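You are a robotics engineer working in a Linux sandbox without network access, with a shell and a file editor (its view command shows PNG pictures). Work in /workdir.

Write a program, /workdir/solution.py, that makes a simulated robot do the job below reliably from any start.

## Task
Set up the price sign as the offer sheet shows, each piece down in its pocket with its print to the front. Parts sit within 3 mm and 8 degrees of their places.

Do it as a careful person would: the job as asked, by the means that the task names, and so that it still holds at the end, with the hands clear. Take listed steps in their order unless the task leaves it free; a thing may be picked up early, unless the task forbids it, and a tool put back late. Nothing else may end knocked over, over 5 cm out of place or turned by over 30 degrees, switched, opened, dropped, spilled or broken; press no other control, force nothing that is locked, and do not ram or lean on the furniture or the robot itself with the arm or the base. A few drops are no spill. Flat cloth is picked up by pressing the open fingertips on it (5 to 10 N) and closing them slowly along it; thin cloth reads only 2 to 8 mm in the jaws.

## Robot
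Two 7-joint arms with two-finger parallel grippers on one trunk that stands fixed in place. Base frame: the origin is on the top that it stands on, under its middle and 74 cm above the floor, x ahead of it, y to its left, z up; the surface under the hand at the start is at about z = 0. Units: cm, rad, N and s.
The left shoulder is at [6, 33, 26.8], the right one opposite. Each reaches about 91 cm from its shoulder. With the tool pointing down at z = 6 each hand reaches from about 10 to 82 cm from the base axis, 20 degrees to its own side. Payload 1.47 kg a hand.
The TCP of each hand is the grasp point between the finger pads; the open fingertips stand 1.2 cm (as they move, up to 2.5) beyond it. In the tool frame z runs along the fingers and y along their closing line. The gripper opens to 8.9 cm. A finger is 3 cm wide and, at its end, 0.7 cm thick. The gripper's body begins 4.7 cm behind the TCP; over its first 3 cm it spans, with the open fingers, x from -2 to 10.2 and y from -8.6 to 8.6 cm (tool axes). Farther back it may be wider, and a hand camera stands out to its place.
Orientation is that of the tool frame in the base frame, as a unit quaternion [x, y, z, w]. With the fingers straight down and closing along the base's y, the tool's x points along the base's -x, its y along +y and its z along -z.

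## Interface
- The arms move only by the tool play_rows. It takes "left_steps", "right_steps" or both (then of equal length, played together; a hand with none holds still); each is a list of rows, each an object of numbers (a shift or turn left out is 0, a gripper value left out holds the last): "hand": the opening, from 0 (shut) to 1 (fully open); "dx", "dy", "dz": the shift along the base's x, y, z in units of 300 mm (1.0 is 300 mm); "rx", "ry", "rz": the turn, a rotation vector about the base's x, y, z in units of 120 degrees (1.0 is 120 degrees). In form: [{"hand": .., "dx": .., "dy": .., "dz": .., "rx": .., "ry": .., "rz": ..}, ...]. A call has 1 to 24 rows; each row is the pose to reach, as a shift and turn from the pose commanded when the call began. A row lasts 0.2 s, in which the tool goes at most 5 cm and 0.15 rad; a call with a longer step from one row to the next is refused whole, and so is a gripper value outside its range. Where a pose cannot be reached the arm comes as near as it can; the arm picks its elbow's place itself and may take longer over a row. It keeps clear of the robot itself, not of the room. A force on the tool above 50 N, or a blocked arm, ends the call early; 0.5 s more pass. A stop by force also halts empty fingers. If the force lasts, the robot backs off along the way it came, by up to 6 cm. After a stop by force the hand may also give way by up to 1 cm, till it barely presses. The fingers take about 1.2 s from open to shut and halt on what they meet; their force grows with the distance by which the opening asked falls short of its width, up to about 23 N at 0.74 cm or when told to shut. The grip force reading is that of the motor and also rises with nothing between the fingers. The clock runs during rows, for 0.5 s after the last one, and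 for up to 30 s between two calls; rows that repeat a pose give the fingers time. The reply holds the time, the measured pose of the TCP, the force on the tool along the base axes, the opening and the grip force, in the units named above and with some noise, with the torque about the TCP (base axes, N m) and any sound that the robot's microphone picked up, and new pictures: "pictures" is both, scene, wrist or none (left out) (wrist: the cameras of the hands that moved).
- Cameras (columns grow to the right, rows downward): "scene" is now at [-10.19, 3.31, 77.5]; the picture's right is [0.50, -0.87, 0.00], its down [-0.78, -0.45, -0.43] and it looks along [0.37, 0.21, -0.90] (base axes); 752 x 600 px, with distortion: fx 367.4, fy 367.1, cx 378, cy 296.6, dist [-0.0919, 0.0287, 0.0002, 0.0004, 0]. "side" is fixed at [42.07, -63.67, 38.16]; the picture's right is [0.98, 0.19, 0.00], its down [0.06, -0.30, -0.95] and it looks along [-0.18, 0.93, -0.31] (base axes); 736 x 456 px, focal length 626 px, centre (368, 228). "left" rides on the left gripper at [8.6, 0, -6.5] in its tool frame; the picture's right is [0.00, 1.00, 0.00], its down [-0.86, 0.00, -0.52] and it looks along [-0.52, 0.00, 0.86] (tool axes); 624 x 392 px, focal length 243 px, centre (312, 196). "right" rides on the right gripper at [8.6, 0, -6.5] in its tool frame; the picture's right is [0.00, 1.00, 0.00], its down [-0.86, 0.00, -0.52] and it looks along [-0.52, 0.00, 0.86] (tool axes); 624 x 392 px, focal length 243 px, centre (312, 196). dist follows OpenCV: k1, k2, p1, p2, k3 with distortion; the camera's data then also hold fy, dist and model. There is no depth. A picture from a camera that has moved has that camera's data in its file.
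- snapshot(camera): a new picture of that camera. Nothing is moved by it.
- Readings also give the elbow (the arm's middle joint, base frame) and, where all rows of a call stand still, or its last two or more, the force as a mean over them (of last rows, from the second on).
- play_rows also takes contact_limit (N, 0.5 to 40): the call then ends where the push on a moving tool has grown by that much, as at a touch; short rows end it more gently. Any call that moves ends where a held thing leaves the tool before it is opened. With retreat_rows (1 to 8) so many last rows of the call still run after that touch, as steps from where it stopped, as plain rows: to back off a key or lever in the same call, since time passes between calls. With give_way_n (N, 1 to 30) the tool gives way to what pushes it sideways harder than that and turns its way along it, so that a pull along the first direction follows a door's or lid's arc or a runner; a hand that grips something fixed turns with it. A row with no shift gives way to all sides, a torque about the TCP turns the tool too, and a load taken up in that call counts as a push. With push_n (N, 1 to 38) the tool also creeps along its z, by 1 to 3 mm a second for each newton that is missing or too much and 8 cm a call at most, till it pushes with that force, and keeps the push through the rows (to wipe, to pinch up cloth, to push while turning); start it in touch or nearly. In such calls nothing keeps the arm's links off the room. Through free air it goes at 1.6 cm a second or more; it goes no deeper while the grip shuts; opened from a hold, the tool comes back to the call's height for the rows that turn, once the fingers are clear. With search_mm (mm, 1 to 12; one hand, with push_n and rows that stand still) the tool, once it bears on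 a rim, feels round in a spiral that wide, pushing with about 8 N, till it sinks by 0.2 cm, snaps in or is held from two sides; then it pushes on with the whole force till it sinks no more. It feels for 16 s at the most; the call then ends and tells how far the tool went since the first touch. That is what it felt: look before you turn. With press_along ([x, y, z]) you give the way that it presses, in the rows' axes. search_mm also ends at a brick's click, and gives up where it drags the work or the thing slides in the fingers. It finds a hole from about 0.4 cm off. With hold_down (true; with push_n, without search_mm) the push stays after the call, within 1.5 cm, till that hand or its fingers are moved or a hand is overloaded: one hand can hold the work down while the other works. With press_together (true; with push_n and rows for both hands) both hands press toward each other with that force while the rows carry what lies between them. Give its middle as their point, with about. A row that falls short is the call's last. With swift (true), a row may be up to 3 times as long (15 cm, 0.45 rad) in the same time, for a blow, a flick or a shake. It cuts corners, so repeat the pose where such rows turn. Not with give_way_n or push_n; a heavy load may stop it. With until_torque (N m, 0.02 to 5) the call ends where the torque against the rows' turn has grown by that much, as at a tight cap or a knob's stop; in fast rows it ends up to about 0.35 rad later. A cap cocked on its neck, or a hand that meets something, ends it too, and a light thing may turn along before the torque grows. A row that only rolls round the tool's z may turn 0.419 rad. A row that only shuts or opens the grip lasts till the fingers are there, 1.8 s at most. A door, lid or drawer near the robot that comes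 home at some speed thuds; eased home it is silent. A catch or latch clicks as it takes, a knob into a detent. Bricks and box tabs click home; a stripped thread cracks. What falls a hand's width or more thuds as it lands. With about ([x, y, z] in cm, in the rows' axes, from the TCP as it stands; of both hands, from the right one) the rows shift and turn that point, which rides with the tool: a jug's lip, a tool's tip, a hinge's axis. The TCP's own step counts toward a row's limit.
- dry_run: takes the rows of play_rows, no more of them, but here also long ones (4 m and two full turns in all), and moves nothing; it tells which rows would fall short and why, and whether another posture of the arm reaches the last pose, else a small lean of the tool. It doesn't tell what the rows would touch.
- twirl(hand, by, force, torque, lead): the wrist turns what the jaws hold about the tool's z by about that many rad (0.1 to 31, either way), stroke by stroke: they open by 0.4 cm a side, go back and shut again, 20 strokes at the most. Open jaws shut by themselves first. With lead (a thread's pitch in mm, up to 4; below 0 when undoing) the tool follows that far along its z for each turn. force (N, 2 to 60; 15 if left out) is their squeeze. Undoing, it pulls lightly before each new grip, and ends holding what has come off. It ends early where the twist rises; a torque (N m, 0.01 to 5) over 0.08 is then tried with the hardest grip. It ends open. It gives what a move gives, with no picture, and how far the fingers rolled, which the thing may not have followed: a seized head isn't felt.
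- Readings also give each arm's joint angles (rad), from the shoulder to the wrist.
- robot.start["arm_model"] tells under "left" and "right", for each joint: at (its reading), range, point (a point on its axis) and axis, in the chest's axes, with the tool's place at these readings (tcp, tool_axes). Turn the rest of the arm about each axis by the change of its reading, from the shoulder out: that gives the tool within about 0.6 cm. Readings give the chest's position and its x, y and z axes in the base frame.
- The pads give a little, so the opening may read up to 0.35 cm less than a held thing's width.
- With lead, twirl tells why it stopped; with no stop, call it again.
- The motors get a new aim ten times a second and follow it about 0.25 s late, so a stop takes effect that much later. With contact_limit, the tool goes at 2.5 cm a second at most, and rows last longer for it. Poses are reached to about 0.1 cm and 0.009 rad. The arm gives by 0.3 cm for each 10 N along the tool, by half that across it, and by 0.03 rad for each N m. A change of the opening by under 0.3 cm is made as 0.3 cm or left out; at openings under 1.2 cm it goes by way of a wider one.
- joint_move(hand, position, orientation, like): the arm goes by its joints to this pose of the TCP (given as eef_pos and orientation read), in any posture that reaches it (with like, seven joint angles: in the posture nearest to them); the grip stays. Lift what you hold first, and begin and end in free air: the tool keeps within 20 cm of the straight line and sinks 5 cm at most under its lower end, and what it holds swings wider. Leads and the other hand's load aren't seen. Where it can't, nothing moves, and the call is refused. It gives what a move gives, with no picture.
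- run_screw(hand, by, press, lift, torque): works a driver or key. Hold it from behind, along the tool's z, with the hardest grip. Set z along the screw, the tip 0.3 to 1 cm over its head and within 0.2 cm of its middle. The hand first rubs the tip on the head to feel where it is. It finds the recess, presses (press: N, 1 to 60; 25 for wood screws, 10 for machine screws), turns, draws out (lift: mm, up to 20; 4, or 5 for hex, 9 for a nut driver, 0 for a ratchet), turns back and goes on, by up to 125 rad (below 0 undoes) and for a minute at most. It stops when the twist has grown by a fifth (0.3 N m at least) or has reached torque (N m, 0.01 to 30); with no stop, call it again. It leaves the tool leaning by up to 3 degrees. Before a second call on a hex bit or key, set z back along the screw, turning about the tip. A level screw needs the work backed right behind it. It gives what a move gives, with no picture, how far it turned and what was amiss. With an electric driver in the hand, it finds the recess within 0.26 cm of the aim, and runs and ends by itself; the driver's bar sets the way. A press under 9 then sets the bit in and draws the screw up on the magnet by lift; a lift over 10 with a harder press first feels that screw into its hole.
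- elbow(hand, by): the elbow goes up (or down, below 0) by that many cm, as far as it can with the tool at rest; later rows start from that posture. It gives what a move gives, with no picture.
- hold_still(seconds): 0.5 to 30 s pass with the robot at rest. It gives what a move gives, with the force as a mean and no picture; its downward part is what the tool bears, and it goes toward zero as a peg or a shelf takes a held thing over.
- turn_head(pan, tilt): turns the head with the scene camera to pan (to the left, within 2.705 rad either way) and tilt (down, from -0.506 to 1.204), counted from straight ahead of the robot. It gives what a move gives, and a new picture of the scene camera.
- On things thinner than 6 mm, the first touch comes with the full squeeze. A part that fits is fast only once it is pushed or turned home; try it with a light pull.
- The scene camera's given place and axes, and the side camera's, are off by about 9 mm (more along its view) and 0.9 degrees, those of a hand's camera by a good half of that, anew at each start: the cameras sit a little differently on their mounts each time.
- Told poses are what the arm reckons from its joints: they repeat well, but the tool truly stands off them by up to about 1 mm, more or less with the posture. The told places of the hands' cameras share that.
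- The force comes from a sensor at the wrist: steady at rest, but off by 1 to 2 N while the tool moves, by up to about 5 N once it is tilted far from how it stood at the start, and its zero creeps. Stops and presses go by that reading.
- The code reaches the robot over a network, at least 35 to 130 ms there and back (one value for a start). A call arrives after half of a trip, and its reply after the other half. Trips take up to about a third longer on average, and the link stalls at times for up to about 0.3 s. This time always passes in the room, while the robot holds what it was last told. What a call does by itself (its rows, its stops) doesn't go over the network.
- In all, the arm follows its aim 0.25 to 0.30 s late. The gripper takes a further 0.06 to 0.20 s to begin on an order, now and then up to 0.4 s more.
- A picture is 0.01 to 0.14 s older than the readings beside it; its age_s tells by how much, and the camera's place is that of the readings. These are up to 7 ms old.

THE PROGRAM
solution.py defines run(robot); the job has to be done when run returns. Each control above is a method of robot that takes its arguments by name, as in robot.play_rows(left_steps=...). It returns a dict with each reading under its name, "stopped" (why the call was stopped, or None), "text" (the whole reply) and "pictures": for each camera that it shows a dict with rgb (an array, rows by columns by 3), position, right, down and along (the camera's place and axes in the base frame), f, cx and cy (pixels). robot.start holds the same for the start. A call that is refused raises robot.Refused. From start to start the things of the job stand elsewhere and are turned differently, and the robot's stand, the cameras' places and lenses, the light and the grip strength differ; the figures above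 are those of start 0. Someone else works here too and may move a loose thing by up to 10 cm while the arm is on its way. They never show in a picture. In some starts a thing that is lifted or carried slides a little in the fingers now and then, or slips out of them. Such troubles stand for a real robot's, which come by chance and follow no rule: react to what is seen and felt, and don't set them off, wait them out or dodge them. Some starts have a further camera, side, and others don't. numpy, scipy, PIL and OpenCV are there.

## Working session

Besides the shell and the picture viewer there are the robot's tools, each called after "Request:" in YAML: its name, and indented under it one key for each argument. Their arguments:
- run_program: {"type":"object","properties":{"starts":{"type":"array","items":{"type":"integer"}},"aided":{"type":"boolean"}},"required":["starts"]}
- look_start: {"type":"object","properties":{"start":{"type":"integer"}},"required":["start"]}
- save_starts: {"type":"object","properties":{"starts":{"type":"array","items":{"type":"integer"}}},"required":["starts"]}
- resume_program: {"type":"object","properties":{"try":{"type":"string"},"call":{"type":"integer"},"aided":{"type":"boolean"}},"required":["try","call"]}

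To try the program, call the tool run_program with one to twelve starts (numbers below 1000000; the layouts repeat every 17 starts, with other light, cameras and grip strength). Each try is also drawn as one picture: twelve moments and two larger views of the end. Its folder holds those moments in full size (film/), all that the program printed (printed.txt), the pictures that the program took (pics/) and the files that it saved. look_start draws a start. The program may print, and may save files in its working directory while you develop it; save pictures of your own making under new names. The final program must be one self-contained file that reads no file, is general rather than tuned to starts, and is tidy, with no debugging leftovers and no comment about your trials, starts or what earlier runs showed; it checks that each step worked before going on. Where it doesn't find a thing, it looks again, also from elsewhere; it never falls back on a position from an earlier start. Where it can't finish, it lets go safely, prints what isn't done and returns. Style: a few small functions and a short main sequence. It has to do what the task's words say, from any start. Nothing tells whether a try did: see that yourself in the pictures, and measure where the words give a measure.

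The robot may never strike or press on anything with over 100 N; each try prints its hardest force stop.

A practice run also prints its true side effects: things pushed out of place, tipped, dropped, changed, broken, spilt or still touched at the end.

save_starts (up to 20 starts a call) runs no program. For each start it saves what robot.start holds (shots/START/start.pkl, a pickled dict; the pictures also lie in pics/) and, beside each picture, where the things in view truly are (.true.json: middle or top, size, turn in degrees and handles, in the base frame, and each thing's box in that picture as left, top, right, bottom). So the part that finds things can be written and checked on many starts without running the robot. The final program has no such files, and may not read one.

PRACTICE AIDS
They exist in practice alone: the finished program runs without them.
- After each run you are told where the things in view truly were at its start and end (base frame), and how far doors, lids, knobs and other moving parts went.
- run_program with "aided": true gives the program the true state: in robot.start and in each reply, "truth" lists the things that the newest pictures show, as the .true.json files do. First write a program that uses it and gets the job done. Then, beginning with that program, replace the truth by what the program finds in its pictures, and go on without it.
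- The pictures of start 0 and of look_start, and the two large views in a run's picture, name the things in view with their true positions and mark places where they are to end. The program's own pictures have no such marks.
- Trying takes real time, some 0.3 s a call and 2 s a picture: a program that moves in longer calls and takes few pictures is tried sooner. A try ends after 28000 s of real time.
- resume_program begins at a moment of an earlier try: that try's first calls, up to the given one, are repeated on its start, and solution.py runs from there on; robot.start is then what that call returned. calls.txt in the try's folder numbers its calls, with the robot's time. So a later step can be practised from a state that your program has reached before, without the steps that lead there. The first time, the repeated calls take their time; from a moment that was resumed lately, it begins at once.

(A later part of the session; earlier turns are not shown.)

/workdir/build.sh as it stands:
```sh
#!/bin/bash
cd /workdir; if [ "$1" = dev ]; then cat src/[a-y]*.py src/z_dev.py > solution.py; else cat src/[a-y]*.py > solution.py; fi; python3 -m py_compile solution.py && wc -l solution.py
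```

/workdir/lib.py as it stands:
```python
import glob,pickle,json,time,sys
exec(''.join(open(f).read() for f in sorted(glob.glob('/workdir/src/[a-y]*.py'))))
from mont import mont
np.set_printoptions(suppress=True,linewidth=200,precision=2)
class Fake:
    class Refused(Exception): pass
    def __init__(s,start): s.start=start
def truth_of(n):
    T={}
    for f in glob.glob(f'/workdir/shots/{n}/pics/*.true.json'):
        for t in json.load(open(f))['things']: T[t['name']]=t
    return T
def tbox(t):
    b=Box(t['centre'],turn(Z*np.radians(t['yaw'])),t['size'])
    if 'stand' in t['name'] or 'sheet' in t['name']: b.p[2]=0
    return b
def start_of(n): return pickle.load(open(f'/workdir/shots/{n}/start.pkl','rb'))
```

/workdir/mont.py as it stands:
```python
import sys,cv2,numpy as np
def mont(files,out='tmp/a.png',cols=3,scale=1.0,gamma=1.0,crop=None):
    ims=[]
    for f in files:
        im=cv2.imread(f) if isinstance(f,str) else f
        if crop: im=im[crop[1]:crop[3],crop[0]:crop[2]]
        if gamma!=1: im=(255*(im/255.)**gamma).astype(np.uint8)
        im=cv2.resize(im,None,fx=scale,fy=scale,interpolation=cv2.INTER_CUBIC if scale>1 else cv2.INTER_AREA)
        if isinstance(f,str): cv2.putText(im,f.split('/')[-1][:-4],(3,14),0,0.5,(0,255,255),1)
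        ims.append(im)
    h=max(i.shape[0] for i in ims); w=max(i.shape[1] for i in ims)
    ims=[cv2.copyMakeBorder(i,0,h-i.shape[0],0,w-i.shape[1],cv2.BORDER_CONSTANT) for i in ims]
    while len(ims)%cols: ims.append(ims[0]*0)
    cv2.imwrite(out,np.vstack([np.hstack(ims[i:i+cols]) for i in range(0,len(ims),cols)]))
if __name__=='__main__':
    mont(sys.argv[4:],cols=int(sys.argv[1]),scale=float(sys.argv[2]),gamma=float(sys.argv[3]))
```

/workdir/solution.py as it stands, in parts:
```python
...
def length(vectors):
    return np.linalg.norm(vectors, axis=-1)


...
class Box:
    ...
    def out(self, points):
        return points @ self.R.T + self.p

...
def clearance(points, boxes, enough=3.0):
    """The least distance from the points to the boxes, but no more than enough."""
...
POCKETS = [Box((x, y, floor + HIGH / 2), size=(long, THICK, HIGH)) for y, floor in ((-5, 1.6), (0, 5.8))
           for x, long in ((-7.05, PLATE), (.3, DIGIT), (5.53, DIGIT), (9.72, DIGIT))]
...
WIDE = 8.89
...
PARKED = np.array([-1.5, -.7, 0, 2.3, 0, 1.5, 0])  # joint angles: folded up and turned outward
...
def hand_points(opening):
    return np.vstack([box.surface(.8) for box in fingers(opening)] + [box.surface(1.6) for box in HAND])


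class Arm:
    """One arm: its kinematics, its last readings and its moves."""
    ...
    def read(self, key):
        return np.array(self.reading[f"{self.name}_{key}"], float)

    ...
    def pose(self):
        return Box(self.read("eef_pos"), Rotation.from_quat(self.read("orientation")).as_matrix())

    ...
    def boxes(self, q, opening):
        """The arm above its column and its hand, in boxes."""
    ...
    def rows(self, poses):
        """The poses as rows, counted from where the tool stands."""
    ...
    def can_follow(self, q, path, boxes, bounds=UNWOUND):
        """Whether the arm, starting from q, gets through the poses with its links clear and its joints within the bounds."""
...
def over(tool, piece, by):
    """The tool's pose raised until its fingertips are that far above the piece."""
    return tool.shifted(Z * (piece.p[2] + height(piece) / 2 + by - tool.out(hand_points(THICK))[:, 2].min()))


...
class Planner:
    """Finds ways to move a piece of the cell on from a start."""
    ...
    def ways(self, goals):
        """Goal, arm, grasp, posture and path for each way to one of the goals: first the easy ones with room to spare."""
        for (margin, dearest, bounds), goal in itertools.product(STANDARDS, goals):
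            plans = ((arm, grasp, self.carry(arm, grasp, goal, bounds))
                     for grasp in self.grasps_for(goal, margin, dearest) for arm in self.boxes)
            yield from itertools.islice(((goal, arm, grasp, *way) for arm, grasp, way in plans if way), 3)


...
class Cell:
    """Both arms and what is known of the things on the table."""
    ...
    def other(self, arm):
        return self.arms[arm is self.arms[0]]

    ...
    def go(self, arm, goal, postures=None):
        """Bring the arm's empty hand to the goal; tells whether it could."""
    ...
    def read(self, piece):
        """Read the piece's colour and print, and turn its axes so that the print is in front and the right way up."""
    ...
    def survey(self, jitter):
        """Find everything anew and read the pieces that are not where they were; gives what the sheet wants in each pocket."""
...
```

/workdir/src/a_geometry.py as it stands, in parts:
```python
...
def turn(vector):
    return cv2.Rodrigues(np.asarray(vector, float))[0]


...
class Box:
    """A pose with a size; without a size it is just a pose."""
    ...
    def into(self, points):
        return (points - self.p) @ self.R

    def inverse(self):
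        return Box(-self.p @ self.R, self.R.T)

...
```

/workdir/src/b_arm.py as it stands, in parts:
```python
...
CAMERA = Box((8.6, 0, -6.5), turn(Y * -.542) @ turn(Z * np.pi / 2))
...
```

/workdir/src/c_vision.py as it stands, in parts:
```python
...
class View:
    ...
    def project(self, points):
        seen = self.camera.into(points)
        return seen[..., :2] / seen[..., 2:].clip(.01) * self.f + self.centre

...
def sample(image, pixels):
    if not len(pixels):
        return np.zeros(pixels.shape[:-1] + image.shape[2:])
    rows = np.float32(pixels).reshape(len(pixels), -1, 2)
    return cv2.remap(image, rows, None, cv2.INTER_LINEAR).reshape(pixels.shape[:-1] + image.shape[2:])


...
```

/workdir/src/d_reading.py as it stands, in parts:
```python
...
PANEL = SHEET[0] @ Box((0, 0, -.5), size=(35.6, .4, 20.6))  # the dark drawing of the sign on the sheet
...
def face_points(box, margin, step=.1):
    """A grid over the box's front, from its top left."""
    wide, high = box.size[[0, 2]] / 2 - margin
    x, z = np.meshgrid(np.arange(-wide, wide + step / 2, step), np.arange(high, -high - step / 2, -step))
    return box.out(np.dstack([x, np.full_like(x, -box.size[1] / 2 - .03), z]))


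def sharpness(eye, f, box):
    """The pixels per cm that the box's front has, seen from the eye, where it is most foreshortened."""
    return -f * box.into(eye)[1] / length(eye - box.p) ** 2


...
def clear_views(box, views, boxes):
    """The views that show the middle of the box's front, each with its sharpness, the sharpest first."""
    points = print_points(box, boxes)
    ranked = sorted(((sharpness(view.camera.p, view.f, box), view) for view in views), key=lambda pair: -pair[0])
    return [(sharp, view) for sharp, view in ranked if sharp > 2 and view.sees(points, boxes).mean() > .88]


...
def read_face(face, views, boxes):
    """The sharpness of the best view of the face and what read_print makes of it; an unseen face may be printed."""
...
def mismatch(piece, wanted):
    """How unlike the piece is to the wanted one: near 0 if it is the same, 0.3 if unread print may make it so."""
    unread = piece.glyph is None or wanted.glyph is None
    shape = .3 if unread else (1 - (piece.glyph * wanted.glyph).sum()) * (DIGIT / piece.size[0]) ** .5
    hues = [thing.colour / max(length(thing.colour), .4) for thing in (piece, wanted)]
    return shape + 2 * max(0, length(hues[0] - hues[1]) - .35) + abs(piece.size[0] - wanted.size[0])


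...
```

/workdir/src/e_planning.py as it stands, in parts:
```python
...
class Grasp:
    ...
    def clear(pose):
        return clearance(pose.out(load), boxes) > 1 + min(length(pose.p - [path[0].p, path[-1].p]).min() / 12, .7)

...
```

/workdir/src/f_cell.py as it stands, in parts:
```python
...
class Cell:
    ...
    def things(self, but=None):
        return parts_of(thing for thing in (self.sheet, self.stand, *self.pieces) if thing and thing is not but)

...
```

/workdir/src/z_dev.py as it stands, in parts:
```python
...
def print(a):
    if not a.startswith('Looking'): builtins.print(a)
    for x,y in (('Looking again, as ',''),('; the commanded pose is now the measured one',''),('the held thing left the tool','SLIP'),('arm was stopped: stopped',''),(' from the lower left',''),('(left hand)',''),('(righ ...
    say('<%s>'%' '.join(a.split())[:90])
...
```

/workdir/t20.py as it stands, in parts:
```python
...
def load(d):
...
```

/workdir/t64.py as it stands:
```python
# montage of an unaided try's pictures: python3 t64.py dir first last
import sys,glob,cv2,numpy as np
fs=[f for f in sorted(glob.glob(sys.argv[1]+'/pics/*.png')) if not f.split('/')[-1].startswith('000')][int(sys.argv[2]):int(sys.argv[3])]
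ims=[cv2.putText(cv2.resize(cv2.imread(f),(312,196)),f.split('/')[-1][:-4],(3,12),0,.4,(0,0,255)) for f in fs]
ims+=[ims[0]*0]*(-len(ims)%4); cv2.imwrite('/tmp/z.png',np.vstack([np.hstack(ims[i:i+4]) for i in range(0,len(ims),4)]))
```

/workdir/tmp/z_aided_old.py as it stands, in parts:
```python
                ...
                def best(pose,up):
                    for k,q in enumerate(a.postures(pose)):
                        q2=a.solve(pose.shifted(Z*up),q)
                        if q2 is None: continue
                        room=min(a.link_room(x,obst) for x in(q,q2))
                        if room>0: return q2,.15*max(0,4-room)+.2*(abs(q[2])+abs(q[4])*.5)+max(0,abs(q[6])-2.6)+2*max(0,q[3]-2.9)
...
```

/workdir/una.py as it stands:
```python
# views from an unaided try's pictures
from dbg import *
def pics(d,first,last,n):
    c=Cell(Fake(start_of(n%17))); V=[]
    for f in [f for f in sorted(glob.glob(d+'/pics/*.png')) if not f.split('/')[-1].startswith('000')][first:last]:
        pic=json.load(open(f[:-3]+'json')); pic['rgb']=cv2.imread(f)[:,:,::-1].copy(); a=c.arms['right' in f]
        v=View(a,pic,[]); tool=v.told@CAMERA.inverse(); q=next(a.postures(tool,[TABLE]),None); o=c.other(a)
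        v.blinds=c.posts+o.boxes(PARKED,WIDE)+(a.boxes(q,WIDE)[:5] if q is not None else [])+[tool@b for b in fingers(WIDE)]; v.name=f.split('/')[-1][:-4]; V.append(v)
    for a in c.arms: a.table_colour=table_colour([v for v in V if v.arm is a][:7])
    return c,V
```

Request:
run_program:
  starts: [599980,699959,799961,899956,51011]

```text
start 599980: the program ran to its end; ended at 675 s after 415 calls; force stops 0; side effects: none; picture: runs/026_start599980/film.png
truly, at the start (base frame, cm): offer header middle [45.5, 16.4, 2.4], turned 68.0 degrees; cola plate middle [28.0, 51.2, 2.4], turned -101.0 degrees; number two block middle [48.9, -10.0, 2.4], turned -159.0 degrees; number eight block middle [49.7, -15.1, 2.4], turned 152.0 degrees; number zero block middle [12.5, -16.1, 2.4], turned -134.0 degrees; juice plate middle [36.4, 43.0, 2.4], turned 26.0 degrees; number four block middle [17.1, -22.5, 2.4], turned 176.0 degrees; number seven block middle [31.3, -7.7, 2.4], turned -134.0 degrees; number five block middle [31.9, -16.6, 2.4], turned 47.0 degrees; price sign stand middle [32.0, 10.3, 5.5], turned -90.0 degrees; offer sheet middle [61.4, 17.7, 13.3], turned -92.0 degrees; water plate middle [32.5, 31.5, 2.4], turned -85.0 degrees; number three block middle [23.0, -17.0, 2.4], turned -90.0 degrees; number one block middle [31.2, -24.5, 2.4], turned -93.0 degrees
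truly, at the end (base frame, cm): offer header middle [37.1, 10.3, 12.4], turned -90.0 degrees; cola plate middle [32.0, 17.3, 8.2], turned -90.0 degrees; number two block middle [32.0, 10.0, 8.2], turned -90.0 degrees; number eight block middle [32.0, 4.8, 8.2], turned -90.0 degrees; number zero block middle [32.1, 0.6, 8.2], turned -90.0 degrees; juice plate middle [27.0, 17.3, 4.0], turned -90.0 degrees; number four block middle [27.0, 10.0, 4.0], turned -90.0 degrees; number seven block middle [27.0, 4.8, 4.0], turned -90.0 degrees; number five block middle [27.0, 0.5, 4.0], turned -90.0 degrees; tea plate middle [23.2, 45.5, 2.4], turned -83.0 degrees
Looking again, as a piece is not where it should be.
The sign is set up.

start 699959: the program ran to its end; ended at 697 s after 394 calls; force stops 0; side effects: none; picture: runs/026_start699959/film.png
truly, at the start (base frame, cm): offer header middle [46.6, 34.9, 2.4], turned 97.0 degrees; cola plate middle [29.7, 37.2, 2.4], turned -125.0 degrees; number two block middle [46.8, 12.5, 2.4], turned 73.0 degrees; number eight block middle [1.9, -17.3, 2.4], turned -165.0 degrees; number zero block middle [21.1, 3.8, 2.4], turned -28.0 degrees; juice plate middle [11.3, 21.2, 2.4], turned -31.0 degrees; number four block middle [21.5, -3.6, 2.4], turned 19.0 degrees; number seven block middle [7.5, -18.2, 2.4], turned -83.0 degrees; number five block middle [35.6, -13.3, 2.4], turned 60.0 degrees; water plate middle [32.5, 26.5, 2.4], turned -85.0 degrees; price sign stand middle [32.0, 5.3, 5.5], turned -90.0 degrees; tea plate middle [23.2, 40.5, 2.4], turned -83.0 degrees; offer sheet middle [67.4, 7.2, 13.3], turned -97.0 degrees; number three block middle [23.0, -22.0, 2.4], turned -90.0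 degrees; number one block middle [31.2, -29.5, 2.4], turned -93.0 degrees
truly, at the end (base frame, cm): offer header middle [37.0, 5.4, 12.4], turned -90.0 degrees; cola plate middle [32.0, 12.3, 8.2], turned -89.0 degrees; number two block middle [32.0, 5.0, 8.2], turned -90.0 degrees; number eight block middle [32.0, -0.2, 8.2], turned -90.0 degrees; number zero block middle [32.0, -4.4, 8.2], turned -90.0 degrees; juice plate middle [27.0, 12.3, 4.0], turned -90.0 degrees; number four block middle [27.0, 5.0, 4.0], turned -90.0 degrees; number seven block middle [27.0, -0.2, 4.0], turned -90.0 degrees; number five block middle [26.9, -4.4, 4.0], turned -90.0 degrees; tea plate middle [23.2, 40.5, 2.4], turned -83.0 degrees
Looking again, as feeling for a pocket may have shifted the stand.
The sign is set up.

start 799961: the program ran to its end; ended at 1109 s after 639 calls; force stops 0; side effects: none; picture: runs/026_start799961/film.png
truly, at the start (base frame, cm): offer header middle [14.3, 12.4, 2.4], turned -175.0 degrees; cola plate middle [40.9, 38.2, 2.4], turned -59.0 degrees; number two block middle [49.3, 19.2, 2.4], turned -41.0 degrees; number eight block middle [36.3, -7.6, 2.4], turned 19.0 degrees; number zero block middle [44.7, -17.2, 2.4], turned 52.0 degrees; juice plate middle [47.6, 10.4, 2.4], turned 77.0 degrees; number four block middle [46.6, -2.4, 2.4], turned 87.0 degrees; number seven block middle [31.3, -30.3, 2.4], turned 163.0 degrees; number five block middle [16.1, -16.8, 2.4], turned -158.0 degrees; number one block middle [31.2, -24.5, 2.4], turned -93.0 degrees; price sign stand middle [32.0, 10.3, 5.5], turned -90.0 degrees; number three block middle [23.0, -17.0, 2.4], turned -90.0 degrees; water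 plate middle [32.5, 31.5, 2.4], turned -85.0 degrees; offer sheet middle [65.7, 18.9, 13.3], turned -81.0 degrees; tea plate middle [23.2, 45.5, 2.4], turned -83.0 degrees
truly, at the end (base frame, cm): offer header middle [37.0, 10.3, 12.4], turned -90.0 degrees; cola plate middle [32.0, 17.4, 8.2], turned -90.0 degrees; number two block middle [32.0, 10.0, 8.2], turned -90.0 degrees; number eight block middle [32.0, 4.8, 8.2], turned -90.0 degrees; number zero block middle [32.0, 0.7, 8.2], turned -90.0 degrees; juice plate middle [27.0, 17.3, 4.0], turned -90.0 degrees; number four block middle [27.0, 10.1, 4.0], turned -90.0 degrees; number seven block middle [27.0, 4.8, 4.0], turned -90.0 degrees; number five block middle [27.0, 0.7, 4.0], turned -90.0 degrees; tea plate middle [23.2, 45.5, 2.4], turned -83.0 degrees
Looking again, as the left arm was stopped: stopped in row 19 (left hand): the held thing left the tool; the commanded pose is now the measured one.
Looking again, as feeling for a pocket may have shifted the stand.
Looking again, as the left arm was stopped: stopped in row 12 (left hand): the held thing left the tool; the commanded pose is now the measured one.
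Looking again, as the right arm was stopped: stopped in row 20 (right hand): the held thing left the tool; the commanded pose is now the measured one.
Looking again, as a piece is not where it should be.
The sign is set up.

start 899956: the program ran to its end; ended at 979 s after 557 calls; force stops 0; side effects: none; picture: runs/026_start899956/film.png
truly, at the start (base frame, cm): offer header middle [48.5, -4.9, 2.4], turned 78.0 degrees; cola plate middle [19.2, 13.6, 2.4], turned 108.0 degrees; number two block middle [6.0, -6.8, 2.4], turned -95.0 degrees; number eight block middle [27.7, -27.9, 2.4], turned 113.0 degrees; number zero block middle [12.9, -12.3, 2.4], turned -174.0 degrees; juice plate middle [53.2, 11.0, 2.4], turned 73.0 degrees; number four block middle [24.4, -20.6, 2.4], turned 81.0 degrees; number seven block middle [49.6, -27.0, 2.4], turned -18.0 degrees; number five block middle [44.4, -22.5, 2.4], turned 149.0 degrees; price sign stand middle [32.0, -4.7, 5.5], turned -90.0 degrees; number one block middle [31.2, -39.5, 2.4], turned -93.0 degrees; number three block middle [23.0, -32.0, 2.4], turned -90.0 degrees; water plate middle [32.5, 16.5, 2.4], turned -85.0 degrees
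truly, at the end (base frame, cm): offer header middle [37.1, -4.7, 12.4], turned -90.0 degrees; cola plate middle [32.0, 2.3, 8.2], turned -90.0 degrees; number two block middle [32.0, -5.0, 8.2], turned -90.0 degrees; number eight block middle [32.0, -10.2, 8.2], turned -90.0 degrees; number zero block middle [32.0, -14.4, 8.2], turned -90.0 degrees; juice plate middle [27.0, 2.3, 4.0], turned -90.0 degrees; number four block middle [27.0, -5.0, 4.0], turned -89.0 degrees; number seven block middle [27.0, -10.2, 4.0], turned -89.0 degrees; number five block middle [27.0, -14.4, 4.0], turned -90.0 degrees
Looking again, as the left arm was stopped: stopped in row 7 (left hand): the held thing left the tool; the commanded pose is now the measured one.
Looking again, as the left arm was stopped: stopped in row 23 (left hand): the held thing left the tool; the commanded pose is now the measured one.
Looking again, as feeling for a pocket may have shifted the stand.
The sign is set up.

start 51011: the program ran to its end; ended at 807 s after 407 calls; force stops 0; side effects: none; picture: runs/026_start51011/film.png
truly, at the start (base frame, cm): offer header middle [38.3, 25.7, 2.4], turned 27.0 degrees; cola plate middle [42.3, 8.5, 2.4], turned 96.0 degrees; number two block middle [0.2, -23.2, 2.4], turned 178.0 degrees; number eight block middle [44.8, -28.9, 2.4], turned 30.0 degrees; number zero block middle [27.6, -31.9, 2.4], turned -177.0 degrees; juice plate middle [43.9, -2.9, 2.4], turned -110.0 degrees; number four block middle [35.9, -48.5, 2.4], turned -20.0 degrees; number seven block middle [42.3, -18.5, 2.4], turned 61.0 degrees; number five block middle [9.0, -50.7, 2.4], turned -126.0 degrees; offer sheet middle [60.0, -21.9, 13.3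], turned -95.0 degrees; water plate middle [27.5, 6.5, 2.4], turned -85.0 degrees; price sign stand middle [27.0, -14.7, 5.5], turned -90.0 degrees; number one block middle [26.2, -49.5, 2.4], turned -93.0 degrees; number three block middle [18.0, -42.0, 2.4], turned -90.0 degrees; tea plate middle [18.2, 20.5, 2.4], turned -83.0 degrees
truly, at the end (base frame, cm): offer header middle [32.0, -14.6, 12.4], turned -90.0 degrees; cola plate middle [27.0, -7.6, 8.2], turned -90.0 degrees; number two block middle [27.0, -15.0, 8.2], turned -90.0 degrees; number eight block middle [27.0, -20.2, 8.2], turned -90.0 degrees; number zero block middle [27.0, -24.3, 8.2], turned -90.0 degrees; juice plate middle [22.0, -7.6, 4.0], turned -90.0 degrees; number four block middle [22.1, -15.0, 4.0], turned -90.0 degrees; number seven block middle [22.0, -20.1, 4.0], turned -90.0 degrees; number five block middle [22.0, -24.4, 4.0], turned -90.0 degrees; number one block middle [26.2, -49.5, 2.4], turned -93.0 degrees; number three block middle [18.0, -42.0, 2.4], turned -90.0 degrees
The sign is set up.
```

```bash
cd /workdir && cat > t68.py <<'E'
# the last picture before each new survey of an unaided try
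import sys,glob,json,cv2,numpy as np
ims=[]
for a in sys.argv[1:]:
    d,k=a.split(':'); fs=[f for f in sorted(glob.glob(f'runs/{d}/pics/*.png'),key=lambda f:int(f.split('/')[-1].split('_')[0])) if not f.split('/')[-1].startswith('000')]
    P=np.array([json.load(open(f[:-3]+'json'))['position'] for f in fs]); s=[i for i in range(len(fs)) if 'left' in fs[i] and P[i,2]>38 and np.linalg.norm(P[i]-P[0])<9 and (i==0 or 'right' in fs[i-1] or P[i-1,2]<33)]
    i=s[int(k)]; print(d,s,fs[i-1][-14:]); j=[n for n in range(s[int(k)-1],i) if 'right' in fs[n]][3]
    ims.append(np.vstack([cv2.resize(cv2.imread(fs[n]),(416,261)) for n in (i-1,)]))
cv2.imwrite('/tmp/z.png',np.hstack(ims))
E
timeout 100 python3 t68.py 025_start199999:2 026_start599980:1 026_start799961:5
```

```text
025_start199999 [0, 14, 54, 71, 97] /311_right.png
026_start599980 [0, 65, 82] s/356_left.png
026_start799961 [0, 30, 53, 69, 85, 102, 123, 144] s/483_left.png
```

View /tmp/z.png

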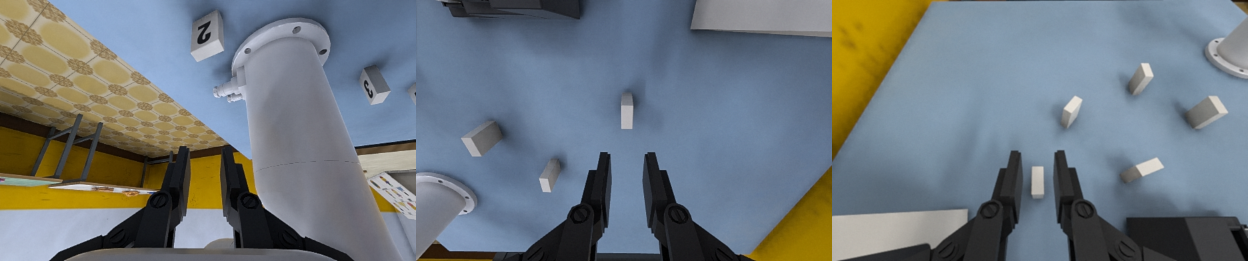

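```bash
cd /workdir && timeout 100 python3 - <<'E'
from lib import *
j=json.load(open('runs/025_start199999/pics/311_right.json')); cam=Box(j['position'],np.c_[j['right'],j['down'],j['along']]); tool=cam@CAMERA.inverse()
r=cam.R@np.r_[(np.array([208,35])*1.5-(312,196))/j['f'],1]; print('piece',cam.p+r*(2.4-cam.p[2])/r[2],'tool',tool.p,tool.R[:,2],tool.R[:,1])
E
sed -n '296,316p' runs/025_start199999/calls.txt | tr '\n' ';'; timeout 60 python3 t64.py runs/025_start199999 50 58
```

```text
piece [  0.26 -23.29   2.4 ] tool [  0.28 -23.15  17.57] [-0.28 -0.49 -0.83] [ 0.87 -0.5   0.  ]
296 556.7 s snapshot;297 559.0 s joint_move;298 561.2 s joint_move;299 561.2 s snapshot;300 563.5 s play_rows;301 565.0 s joint_move;302 567.9 s joint_move;303 568.0 s snapshot;304 570.2 s joint_move;305 570.2 s snapshot;306 572.3 s joint_move;307 572.4 s snapshot;308 573.9 s joint_move;309 574.0 s snapshot;310 577.4 s joint_move;311 577.5 s snapshot;312 579.0 s joint_move;313 579.0 s snapshot;314 581.4 s joint_move;315 583.9 s joint_move;316 583.9 s snapshot;
```

View /tmp/z.png

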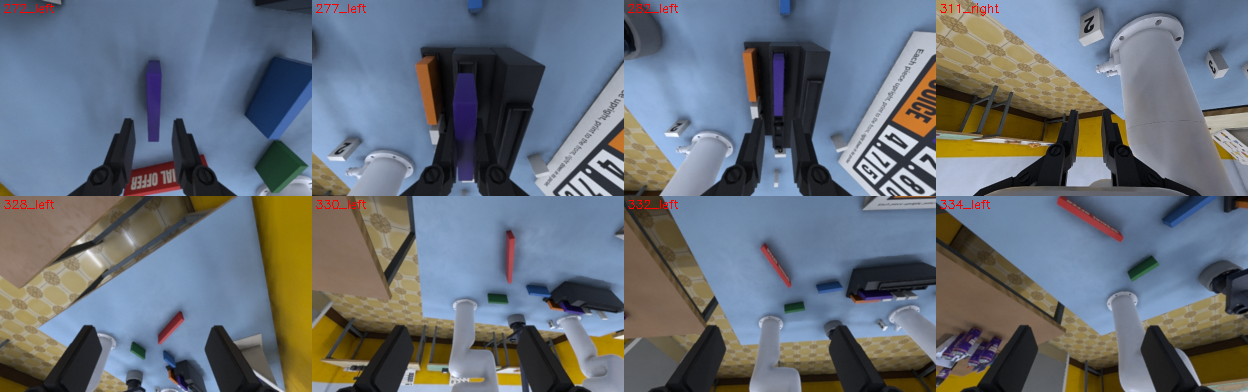

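```bash
cd /workdir && grep -n "^S[34] " runs/022_start28/out.txt | cut -c1-220; cat src/[a-y]*.py > solution.py; cat >> solution.py <<'E'

def run(robot):
    np.set_printoptions(suppress=True,precision=1,linewidth=200)
    c=Cell(robot); c.survey(0); p=min(c.pieces,key=lambda p:length(p.p[:2]-(0.2,-23.2))); goal=c.stand@POCKETS[5]
    pl=Planner(c,p,p); f=open('out.txt','w')
    for n,(g,arm,gr,q,path) in enumerate(itertools.islice(pl.ways([goal]),12)):
        pick,place=p@gr.meet,g@gr.hold; o='%d %s flip%.0f lean%.0f roll%.0f cost%.1f'%(n,arm.name,*np.degrees(gr.style[3:]),gr.cost)
        if not c.go(arm,over(pick,p,8),[q]): o+=' NOGO'
        else:
            t=robot.dry_run(**arm.rows([pick,*path,place]))['text']
            o+=' cf%d gap %.1f '%(arm.can_follow(arm.joints,[arm.pose,pick,*path,place],pl.boxes[arm],np.inf),clearance(pick.out(hand_points(gr.opening)),c.posts+c.other(arm).boxes(PARKED,WIDE),20))+(' '.join(t.split())[:230] if 'fall short' in t else 'ok')
        if 'ok' not in o or 1: pl.failures[arm,gr.style]=np.inf
        f.write(o+'\n'); f.flush()
E
```

```text
4:S3 c230 [] short short short short short short short short short short short short short short short short short short <there is no way to take a piece.> 
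5:S4 c327 [] short short short short short short short short short two:U>U(l30,0) 
```

Request:
run_program:
  starts: [199999]
  aided: true

```text
start 199999: the program ran to its end; ended at 239 s after 125 calls; force stops 0; side effects: none; picture: runs/027_start199999/film.png
truly, at the start (base frame, cm): offer header middle [38.3, 25.7, 2.4], turned 27.0 degrees; cola plate middle [42.3, 8.5, 2.4], turned 96.0 degrees; number two block middle [0.2, -23.2, 2.4], turned 178.0 degrees; number eight block middle [44.8, -28.9, 2.4], turned 30.0 degrees; number zero block middle [27.6, -31.9, 2.4], turned -177.0 degrees; juice plate middle [43.9, -2.9, 2.4], turned -110.0 degrees; number four block middle [35.9, -48.5, 2.4], turned -20.0 degrees; number seven block middle [42.3, -18.5, 2.4], turned 61.0 degrees; number five block middle [9.0, -50.7, 2.4], turned -126.0 degrees; number one block middle [26.2, -49.5, 2.4], turned -93.0 degrees; price sign stand middle [27.0, -14.7, 5.5], turned -90.0 degrees; offer sheet middle [60.0, -21.9, 13.3], turned -95.0 degrees; water plate middle [27.5, 6.5, 2.4], turned -85.0 degrees; number three block middle [18.0, -42.0, 2.4], turned -90.0 degrees
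truly, at the end (base frame, cm): offer header middle [38.3, 25.7, 2.4], turned 27.0 degrees; cola plate middle [42.3, 8.5, 2.4], turned 96.0 degrees; number two block middle [0.2, -23.2, 2.4], turned 178.0 degrees; number eight block middle [44.8, -28.9, 2.4], turned 30.0 degrees; number zero block middle [27.6, -31.9, 2.4], turned -177.0 degrees; juice plate middle [43.9, -2.9, 2.4], turned -110.0 degrees; number four block middle [35.9, -48.5, 2.4], turned -20.0 degrees; number seven block middle [42.3, -18.5, 2.4], turned 61.0 degrees; number five block middle [9.0, -50.7, 2.4], turned -126.0 degrees; number three block middle [18.0, -42.0, 2.4], turned -90.0 degrees; price sign stand middle [27.0, -14.7, 5.5], turned -90.0 degrees
```

```bash
cd /workdir && ./build.sh; cat runs/027_start199999/out.txt | cut -c1-260
```

```text
1378 solution.py
0 left flip0 lean0 roll20 cost2.6 NOGO
1 left flip180 lean0 roll20 cost2.6 NOGO
2 right flip180 lean15 roll0 cost-0.0 NOGO
3 right flip180 lean30 roll0 cost0.4 NOGO
4 right flip180 lean30 roll0 cost0.9 cf1 gap 2.7 ok
5 right flip180 lean15 roll10 cost1.3 NOGO
6 right flip180 lean30 roll10 cost1.7 NOGO
7 right flip180 lean30 roll-10 cost1.7 NOGO
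```

```bash
cd /workdir && cp runs/027_start199999/solution.py solution.py && python3 - <<'E'
s=open('solution.py').read()
s=s.replace("    pl=Planner(c,p,p); f=open('out.txt','w')\n","""    pl=Planner(c,p,p); f=open('out.txt','w')
    def reaches(self,path):
        t=robot.dry_run(**self.rows(path))['text']
        if 'fall short' in t: f.write('   at %s q %s to %s n%d: %s\\n'%(self.pose.p,self.joints,path[-1].p,len(path),' '.join(t.split())[:330]))
        return 'fall short' not in t
    Arm.reaches=reaches
""").replace("ways([goal]),12)","ways([goal]),4)").replace("o+=' NOGO'","o+=' NOGO q %s'%q")
open('solution.py','w').write(s)
E
```

```text
(no output)
```

Request:
run_program:
  starts: [199999]
  aided: true

```text
start 199999: the program ran to its end; ended at 218 s after 119 calls; force stops 0; side effects: none; picture: runs/028_start199999/film.png
truly, at the start (base frame, cm): offer header middle [38.3, 25.7, 2.4], turned 27.0 degrees; cola plate middle [42.3, 8.5, 2.4], turned 96.0 degrees; number two block middle [0.2, -23.2, 2.4], turned 178.0 degrees; number eight block middle [44.8, -28.9, 2.4], turned 30.0 degrees; number zero block middle [27.6, -31.9, 2.4], turned -177.0 degrees; juice plate middle [43.9, -2.9, 2.4], turned -110.0 degrees; number four block middle [35.9, -48.5, 2.4], turned -20.0 degrees; number seven block middle [42.3, -18.5, 2.4], turned 61.0 degrees; number five block middle [9.0, -50.7, 2.4], turned -126.0 degrees; number one block middle [26.2, -49.5, 2.4], turned -93.0 degrees; price sign stand middle [27.0, -14.7, 5.5], turned -90.0 degrees; offer sheet middle [60.0, -21.9, 13.3], turned -95.0 degrees; water plate middle [27.5, 6.5, 2.4], turned -85.0 degrees; number three block middle [18.0, -42.0, 2.4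], turned -90.0 degrees
truly, at the end (base frame, cm): offer header middle [38.3, 25.7, 2.4], turned 27.0 degrees; cola plate middle [42.3, 8.5, 2.4], turned 96.0 degrees; number two block middle [0.2, -23.2, 2.4], turned 178.0 degrees; number eight block middle [44.8, -28.9, 2.4], turned 30.0 degrees; number zero block middle [27.6, -31.9, 2.4], turned -177.0 degrees; juice plate middle [43.9, -2.9, 2.4], turned -110.0 degrees; number four block middle [35.9, -48.5, 2.4], turned -20.0 degrees; number seven block middle [42.3, -18.5, 2.4], turned 61.0 degrees; number five block middle [9.0, -50.7, 2.4], turned -126.0 degrees; number three block middle [18.0, -42.0, 2.4], turned -90.0 degrees; price sign stand middle [27.0, -14.7, 5.5], turned -90.0 degrees; number one block middle [26.2, -49.5, 2.4], turned -93.0 degrees; water plate middle [27.5, 6.5, 2.4], turned -85.0 degrees
```

```bash
cd /workdir && ./build.sh; cat runs/028_start199999/out.txt | cut -c1-430
```

```text
1378 solution.py
0 right flip0 lean-15 roll0 cost-0.0 NOGO q [ 1.5 -0.6  0.7  2.7 -3.  -1.  -1.1]
1 right flip180 lean15 roll0 cost-0.0 NOGO q [ 1.5 -0.6  0.7  2.7 -3.  -1.   2.1]
   at [ -1.  -23.2  33.7] q [ 2.5 -0.9  0.1  2.4 -0.2  2.  -0.6] to [ -1.  -23.2  15.7] n6: right hand would fall short: row 6 (row 6: the arm would meet the robot's body; short by 1.6 cm and 0.0 rad; no clear posture reaches the last pose from here; it does with the tool turned by [-0.227, 0.017, -0.122] rad about the base axes)
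2 right flip180 lean30 roll0 cost0.4 NOGO q [ 2.6 -0.9  0.1  2.9 -0.2  1.5 -0.4]
3 right flip180 lean30 roll0 cost0.9 cf1 gap 2.6 ok
```

```bash
cd /workdir && md5sum solution.py
```

```text
de4a8f772dc07debba1873e02825430e  solution.py
```

Request:
run_program:
  starts: [68007,85005,102012,119002,136004]

```text
start 68007: the program ran to its end; ended at 809 s after 484 calls; force stops 0; side effects: none; picture: runs/029_start68007/film.png
truly, at the start (base frame, cm): offer header middle [43.4, 32.5, 2.4], turned -110.0 degrees; cola plate middle [45.6, 11.1, 2.4], turned 128.0 degrees; number two block middle [19.2, 8.5, 2.4], turned 146.0 degrees; number eight block middle [40.0, -22.1, 2.4], turned 55.0 degrees; number zero block middle [39.1, -37.0, 2.4], turned -147.0 degrees; juice plate middle [17.6, -10.1, 2.4], turned -158.0 degrees; number four block middle [5.1, -17.6, 2.4], turned 155.0 degrees; number seven block middle [47.9, -12.6, 2.4], turned -64.0 degrees; number five block middle [42.6, -13.6, 2.4], turned 34.0 degrees; price sign stand middle [32.0, 0.3, 5.5], turned -90.0 degrees; water plate middle [32.5, 21.5, 2.4], turned -85.0 degrees; offer sheet middle [63.6, -3.0, 13.3], turned -83.0 degrees; number three block middle [23.0, -27.0, 2.4], turned -90.0 degrees; number one block middle [31.2, -34.5, 2.4], turned -93.0 degrees; tea plate middle [23.2, 35.5, 2.4], turned -83.0 degrees
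truly, at the end (base frame, cm): offer header middle [37.0, 0.3, 12.4], turned -90.0 degrees; cola plate middle [32.0, 7.4, 8.2], turned -90.0 degrees; number two block middle [32.0, 0.1, 8.2], turned -90.0 degrees; number eight block middle [32.1, -5.2, 8.2], turned -90.0 degrees; number zero block middle [32.0, -9.3, 8.2], turned -90.0 degrees; juice plate middle [27.0, 7.3, 4.0], turned -90.0 degrees; number four block middle [27.0, 0.0, 4.0], turned -90.0 degrees; number seven block middle [27.0, -5.2, 4.0], turned -90.0 degrees; number five block middle [27.1, -9.3, 4.0], turned -90.0 degrees; tea plate middle [23.2, 35.5, 2.4], turned -83.0 degrees
Looking again, as feeling for a pocket may have shifted the stand.
The sign is set up.

start 85005: the program ran to its end; ended at 766 s after 462 calls; force stops 0; side effects: none; picture: runs/029_start85005/film.png
truly, at the start (base frame, cm): offer header middle [43.8, 32.5, 2.4], turned -178.0 degrees; cola plate middle [49.1, 23.8, 2.4], turned -60.0 degrees; number two block middle [20.2, -7.6, 2.4], turned -122.0 degrees; number eight block middle [14.3, -11.4, 2.4], turned 9.0 degrees; number zero block middle [40.4, -32.1, 2.4], turned -107.0 degrees; juice plate middle [37.9, 37.1, 2.4], turned 17.0 degrees; number four block middle [43.3, -5.5, 2.4], turned 81.0 degrees; number seven block middle [45.1, 2.4, 2.4], turned 106.0 degrees; number five block middle [15.4, -17.9, 2.4], turned 117.0 degrees; price sign stand middle [32.0, 5.3, 5.5], turned -90.0 degrees; water plate middle [32.5, 26.5, 2.4], turned -85.0 degrees; number one block middle [31.2, -29.5, 2.4], turned -93.0 degrees; number three block middle [23.0, -22.0, 2.4], turned -90.0 degrees; offer sheet middle [65.6, 0.6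, 13.3], turned -88.0 degrees; tea plate middle [23.2, 40.5, 2.4], turned -83.0 degrees
truly, at the end (base frame, cm): offer header middle [37.0, 5.4, 12.4], turned -90.0 degrees; cola plate middle [32.0, 12.4, 8.2], turned -90.0 degrees; number two block middle [32.0, 5.0, 8.2], turned -90.0 degrees; number eight block middle [32.0, -0.2, 8.2], turned -90.0 degrees; number zero block middle [32.0, -4.4, 8.2], turned -90.0 degrees; juice plate middle [27.0, 12.3, 4.0], turned -90.0 degrees; number four block middle [27.0, 5.0, 4.0], turned -91.0 degrees; number seven block middle [27.0, -0.2, 4.0], turned -90.0 degrees; number five block middle [27.0, -4.4, 4.0], turned -90.0 degrees; tea plate middle [23.2, 40.5, 2.4], turned -83.0 degrees
Looking again, as feeling for a pocket may have shifted the stand.
Looking again, as no piece is to be seen for filling pocket 1 from the lower left.
The sign is set up.

start 102012: the program ran to its end; ended at 554 s after 322 calls; force stops 0; side effects: none; picture: runs/029_start102012/film.png
truly, at the start (base frame, cm): offer header middle [40.7, 39.8, 2.4], turned 31.0 degrees; cola plate middle [45.1, 28.0, 2.4], turned 81.0 degrees; number two block middle [31.2, -46.8, 2.4], turned 99.0 degrees; number eight block middle [11.3, -16.5, 2.4], turned 140.0 degrees; number zero block middle [34.6, -36.0, 2.4], turned 141.0 degrees; juice plate middle [23.7, 19.1, 2.4], turned -91.0 degrees; number four block middle [41.7, -27.0, 2.4], turned 104.0 degrees; number seven block middle [45.4, 1.1, 2.4], turned -20.0 degrees; number five block middle [42.8, -13.0, 2.4], turned 12.0 degrees; number one block middle [26.2, -39.5, 2.4], turned -93.0 degrees; price sign stand middle [27.0, -4.7, 5.5], turned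 -90.0 degrees; number three block middle [18.0, -32.0, 2.4], turned -90.0 degrees; offer sheet middle [62.2, -5.1, 13.3], turned -100.0 degrees; water plate middle [27.5, 16.5, 2.4], turned -85.0 degrees
truly, at the end (base frame, cm): offer header middle [32.0, -4.6, 12.4], turned -90.0 degrees; cola plate middle [27.0, 2.4, 8.2], turned -90.0 degrees; number two block middle [27.0, -5.0, 8.2], turned -90.0 degrees; number eight block middle [27.0, -10.2, 8.2], turned -90.0 degrees; number zero block middle [27.0, -14.3, 8.2], turned -90.0 degrees; juice plate middle [22.0, 2.3, 4.0], turned -90.0 degrees; number four block middle [22.0, -5.0, 4.0], turned -90.0 degrees; number seven block middle [22.0, -10.2, 4.0], turned -90.0 degrees; number five block middle [22.1, -14.3, 4.0], turned -90.0 degrees; number one block middle [26.2, -39.5, 2.4], turned -93.0 degrees; number three block middle [18.0, -32.0, 2.4], turned -90.0 degrees
The sign is set up.

start 119002: the program ran to its end; ended at 558 s after 307 calls; force stops 0; side effects: none; picture: runs/029_start119002/film.png
truly, at the start (base frame, cm): offer header middle [34.3, 15.5, 2.4], turned -20.0 degrees; cola plate middle [61.7, 1.8, 2.4], turned -157.0 degrees; number two block middle [47.0, -17.9, 2.4], turned -152.0 degrees; number eight block middle [47.9, -40.6, 2.4], turned -82.0 degrees; number zero block middle [17.3, -23.4, 2.4], turned 35.0 degrees; juice plate middle [5.5, -10.1, 2.4], turned 51.0 degrees; number four block middle [19.8, -38.4, 2.4], turned 7.0 degrees; number seven block middle [41.4, -55.9, 2.4], turned -165.0 degrees; number five block middle [22.2, -12.3, 2.4], turned -71.0 degrees; number one block middle [31.2, -54.5, 2.4], turned -93.0 degrees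; number three block middle [23.0, -47.0, 2.4], turned -90.0 degrees; water plate middle [32.5, 1.5, 2.4], turned -85.0 degrees; price sign stand middle [32.0, -19.7, 5.5], turned -90.0 degrees; offer sheet middle [65.7, -27.2, 13.3], turned -101.0 degrees; tea plate middle [23.2, 15.5, 2.4], turned -83.0 degrees
truly, at the end (base frame, cm): offer header middle [37.0, -19.7, 12.4], turned -90.0 degrees; cola plate middle [32.0, -12.7, 8.2], turned -90.0 degrees; number two block middle [32.0, -20.0, 8.2], turned -90.0 degrees; number eight block middle [32.1, -25.2, 8.2], turned -90.0 degrees; number zero block middle [32.0, -29.4, 8.2], turned -90.0 degrees; juice plate middle [27.0, -12.7, 4.0], turned -90.0 degrees; number four block middle [27.0, -20.0, 4.0], turned -90.0 degrees; number seven block middle [27.0, -25.2, 4.0], turned -90.0 degrees; number five block middle [27.0, -29.4, 4.0], turned -90.0 degrees; number three block middle [23.0, -47.0, 2.4], turned -90.0 degrees; number one block middle [31.2, -54.5, 2.4], turned -93.0 degrees
The sign is set up.

start 136004: the program ran to its end; ended at 1030 s after 571 calls; force stops 0; side effects: none; picture: runs/029_start136004/film.png
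truly, at the start (base frame, cm): offer header middle [45.8, 22.6, 2.4], turned 43.0 degrees; cola plate middle [48.0, 1.9, 2.4], turned 80.0 degrees; number two block middle [41.0, -15.6, 2.4], turned 47.0 degrees; number eight block middle [8.4, -18.2, 2.4], turned 73.0 degrees; number zero block middle [40.1, -30.6, 2.4], turned -33.0 degrees; juice plate middle [33.6, 35.7, 2.4], turned -33.0 degrees; number four block middle [35.3, -16.4, 2.4], turned -73.0 degrees; number seven block middle [8.9, -11.8, 2.4], turned -23.0 degrees; number five block middle [18.3, -12.6, 2.4], turned 80.0 degrees; price sign stand middle [32.0, 0.3, 5.5], turned -90.0 degrees; number three block middle [23.0, -27.0, 2.4], turned -90.0 degrees; number one block middle [31.2, -34.5, 2.4], turned -93.0 degrees; water plate middle [32.5, 21.5, 2.4], turned -85.0 degrees; offer sheet middle [67.1, 6.8, 13.3], turned -87.0 degrees
truly, at the end (base frame, cm): offer header middle [37.0, 0.4, 12.4], turned -90.0 degrees; cola plate middle [32.0, 7.4, 8.2], turned -90.0 degrees; number two block middle [32.0, 0.1, 8.2], turned -90.0 degrees; number eight block middle [32.0, -5.1, 8.2], turned -90.0 degrees; number zero block middle [32.0, -9.4, 8.2], turned -90.0 degrees; juice plate middle [27.1, 7.4, 4.0], turned -90.0 degrees; number four block middle [27.0, 0.0, 4.0], turned -90.0 degrees; number seven block middle [27.0, -5.2, 4.0], turned -90.0 degrees; number five block middle [27.1, -9.3, 4.0], turned -90.0 degrees; tea plate middle [23.2, 35.5, 2.4], turned -83.0 degrees
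Looking again, as the right arm was stopped: stopped in row 24 (right hand): the held thing left the tool; the commanded pose is now the measured one.
Looking again, as the left arm was stopped: stopped in row 12 (left hand): the held thing left the tool; the commanded pose is now the measured one.
The sign is set up.
```

```bash
cd /workdir && cat > t69.py <<'E'
# the finished sign, cut from each try's last film frame or best hand picture
from lib import *
ims=[]
for d in sys.argv[1:]:
    n=int(d.split('start')[1]); st=tbox(truth_of(n%17)['price sign stand']); face=st@Box((0,-1,8),turn(X*-.6),(27,.1,19))
    fs=sorted(glob.glob(d+'/pics/*.json'),key=lambda f:int(f.split('/')[-1].split('_')[0]))[-16:]; best=None
    for f in fs:
        j=json.load(open(f)); cam=Box(j['position'],np.c_[j['right'],j['down'],j['along']]); P=face_points(face,0,.11); s=cam.into(P); uv=s[...,:2]/s[...,2:].clip(.01)*j['f']+(312,196)
        inside=((uv>0)&(uv<(624,290))).all(-1).mean(); sc=sharpness(cam.p,j['f'],st@Box((0,0,8)))*inside**4
        if best is None or sc>best[0]: best=sc,f,uv
    im=cv2.remap(cv2.imread(best[1][:-4]+'png'),np.float32(best[2]),None,cv2.INTER_CUBIC); ims.append(cv2.putText(np.uint8(255*(im/255)**.7),str(n),(2,12),0,.45,(0,0,255)))
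cv2.imwrite('/tmp/z.png',np.vstack([np.hstack(ims[i:i+5]) for i in range(0,len(ims),5)]))
E
timeout 200 python3 t69.py runs/026_start* runs/029_start*; timeout 100 python3 t68.py 029_start85005:1; timeout 200 python3 t69.py runs/026_start* runs/029_start*; for d in runs/026_start* runs/029_start*; do echo -n "$(grep -c 'left the tool' $d/printed.txt)/$(grep -c feeling $d/printed.txt) "; done
```

```text
029_start85005 [0, 30, 45, 86] /179_right.png
0/0 0/0 0/1 3/1 2/1 0/0 0/0 2/0 0/1 0/1 
```

View /tmp/z.png

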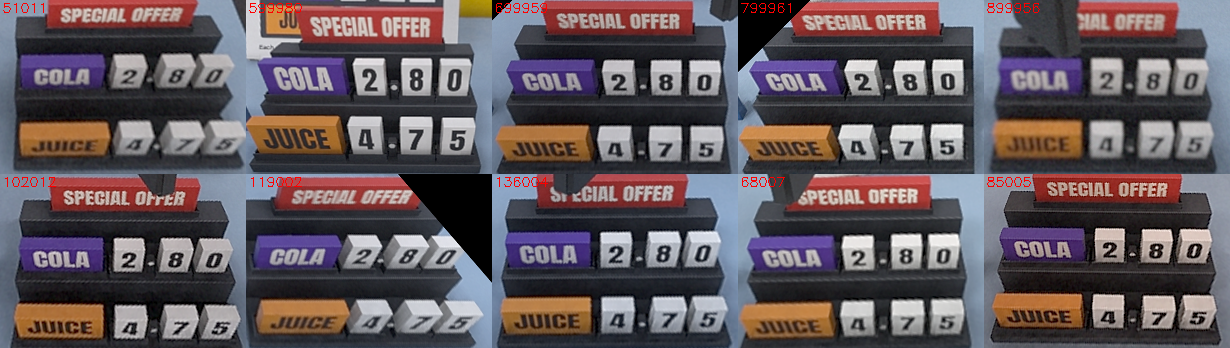

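```bash
cd /workdir && cat > t70.py <<'E'
from una import *
c,V=pics('runs/029_start85005',30,45,85005); print([v.name for v in V][-3:])
c.look_round=lambda j:setattr(c,'views',V[:14]); extra=V[14:]
def la(f,b): c.views+=extra; extra.clear()
c.look_at=la; W=c.survey(0); print(len(c.pieces))
p=min(c.pieces,key=lambda p:length(p.p-W[0].p)); print(p.p-W[0].p,p.colour,W[0].colour,mismatch(p,W[0]),p.glyph is None)
b=c.things(p); ims=[]
for s,v in clear_views(p,c.views,b)[:3]:
    r=read_face(p,[v],b); print(v.name,'%.1f %.2f'%r[:2],None if r[2] is None else '%.2f %.2f'%((r[2]*W[0].glyph).sum(),(r[2][::-1,::-1]*W[0].glyph).sum()),r[3])
    ims.append(cv2.resize(np.uint8(sample(v.rgb,v.project(face_points(p,.25))))[:,:,::-1],(340,172)))
cv2.imwrite('/tmp/z.png',np.hstack(ims))
E
OMP_NUM_THREADS=1 timeout 400 python3 t70.py
```

```text
['221_right', '224_right', '231_left']
13
[-0.01 -0.06 -0.01] [ 0.57  0.03 -0.61] [ 0.65  0.16 -0.81] 0.383116417703691 False
231_left 7.5 0.67 0.36 0.14 4.5
221_right 2.5 0.63 0.37 0.15 5.0
203_left 2.2 0.35 0.18 0.01 4.5
```

View /tmp/z.png

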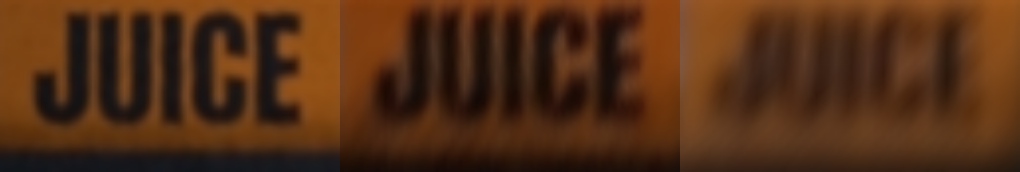

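```bash
cd /workdir && cat >> t70.py <<'E'
CV=clear_views(c.sheet@PANEL,c.views,c.things(c.sheet)); print([(round(s,1),v.name) for s,v in CV])
ims=[np.uint8(sample(v.rgb,v.project(face_points(c.sheet@PANEL,-1.5))))[:,:,::-1] for s,v in CV[:2]]
g=lambda x:cv2.cvtColor(cv2.resize(np.uint8(128+x*1500),(236,118)),cv2.COLOR_GRAY2BGR)
cv2.imwrite('/tmp/z.png',np.hstack(ims+[cv2.resize(np.vstack([g(W[0].glyph),g(p.glyph)]),(236,len(ims[0])))]))
E
OMP_NUM_THREADS=1 timeout 400 python3 t70.py | tail -1
```

```text
[(np.float64(4.7), '219_right'), (np.float64(4.5), '201_left'), (np.float64(3.7), '231_left')]
```

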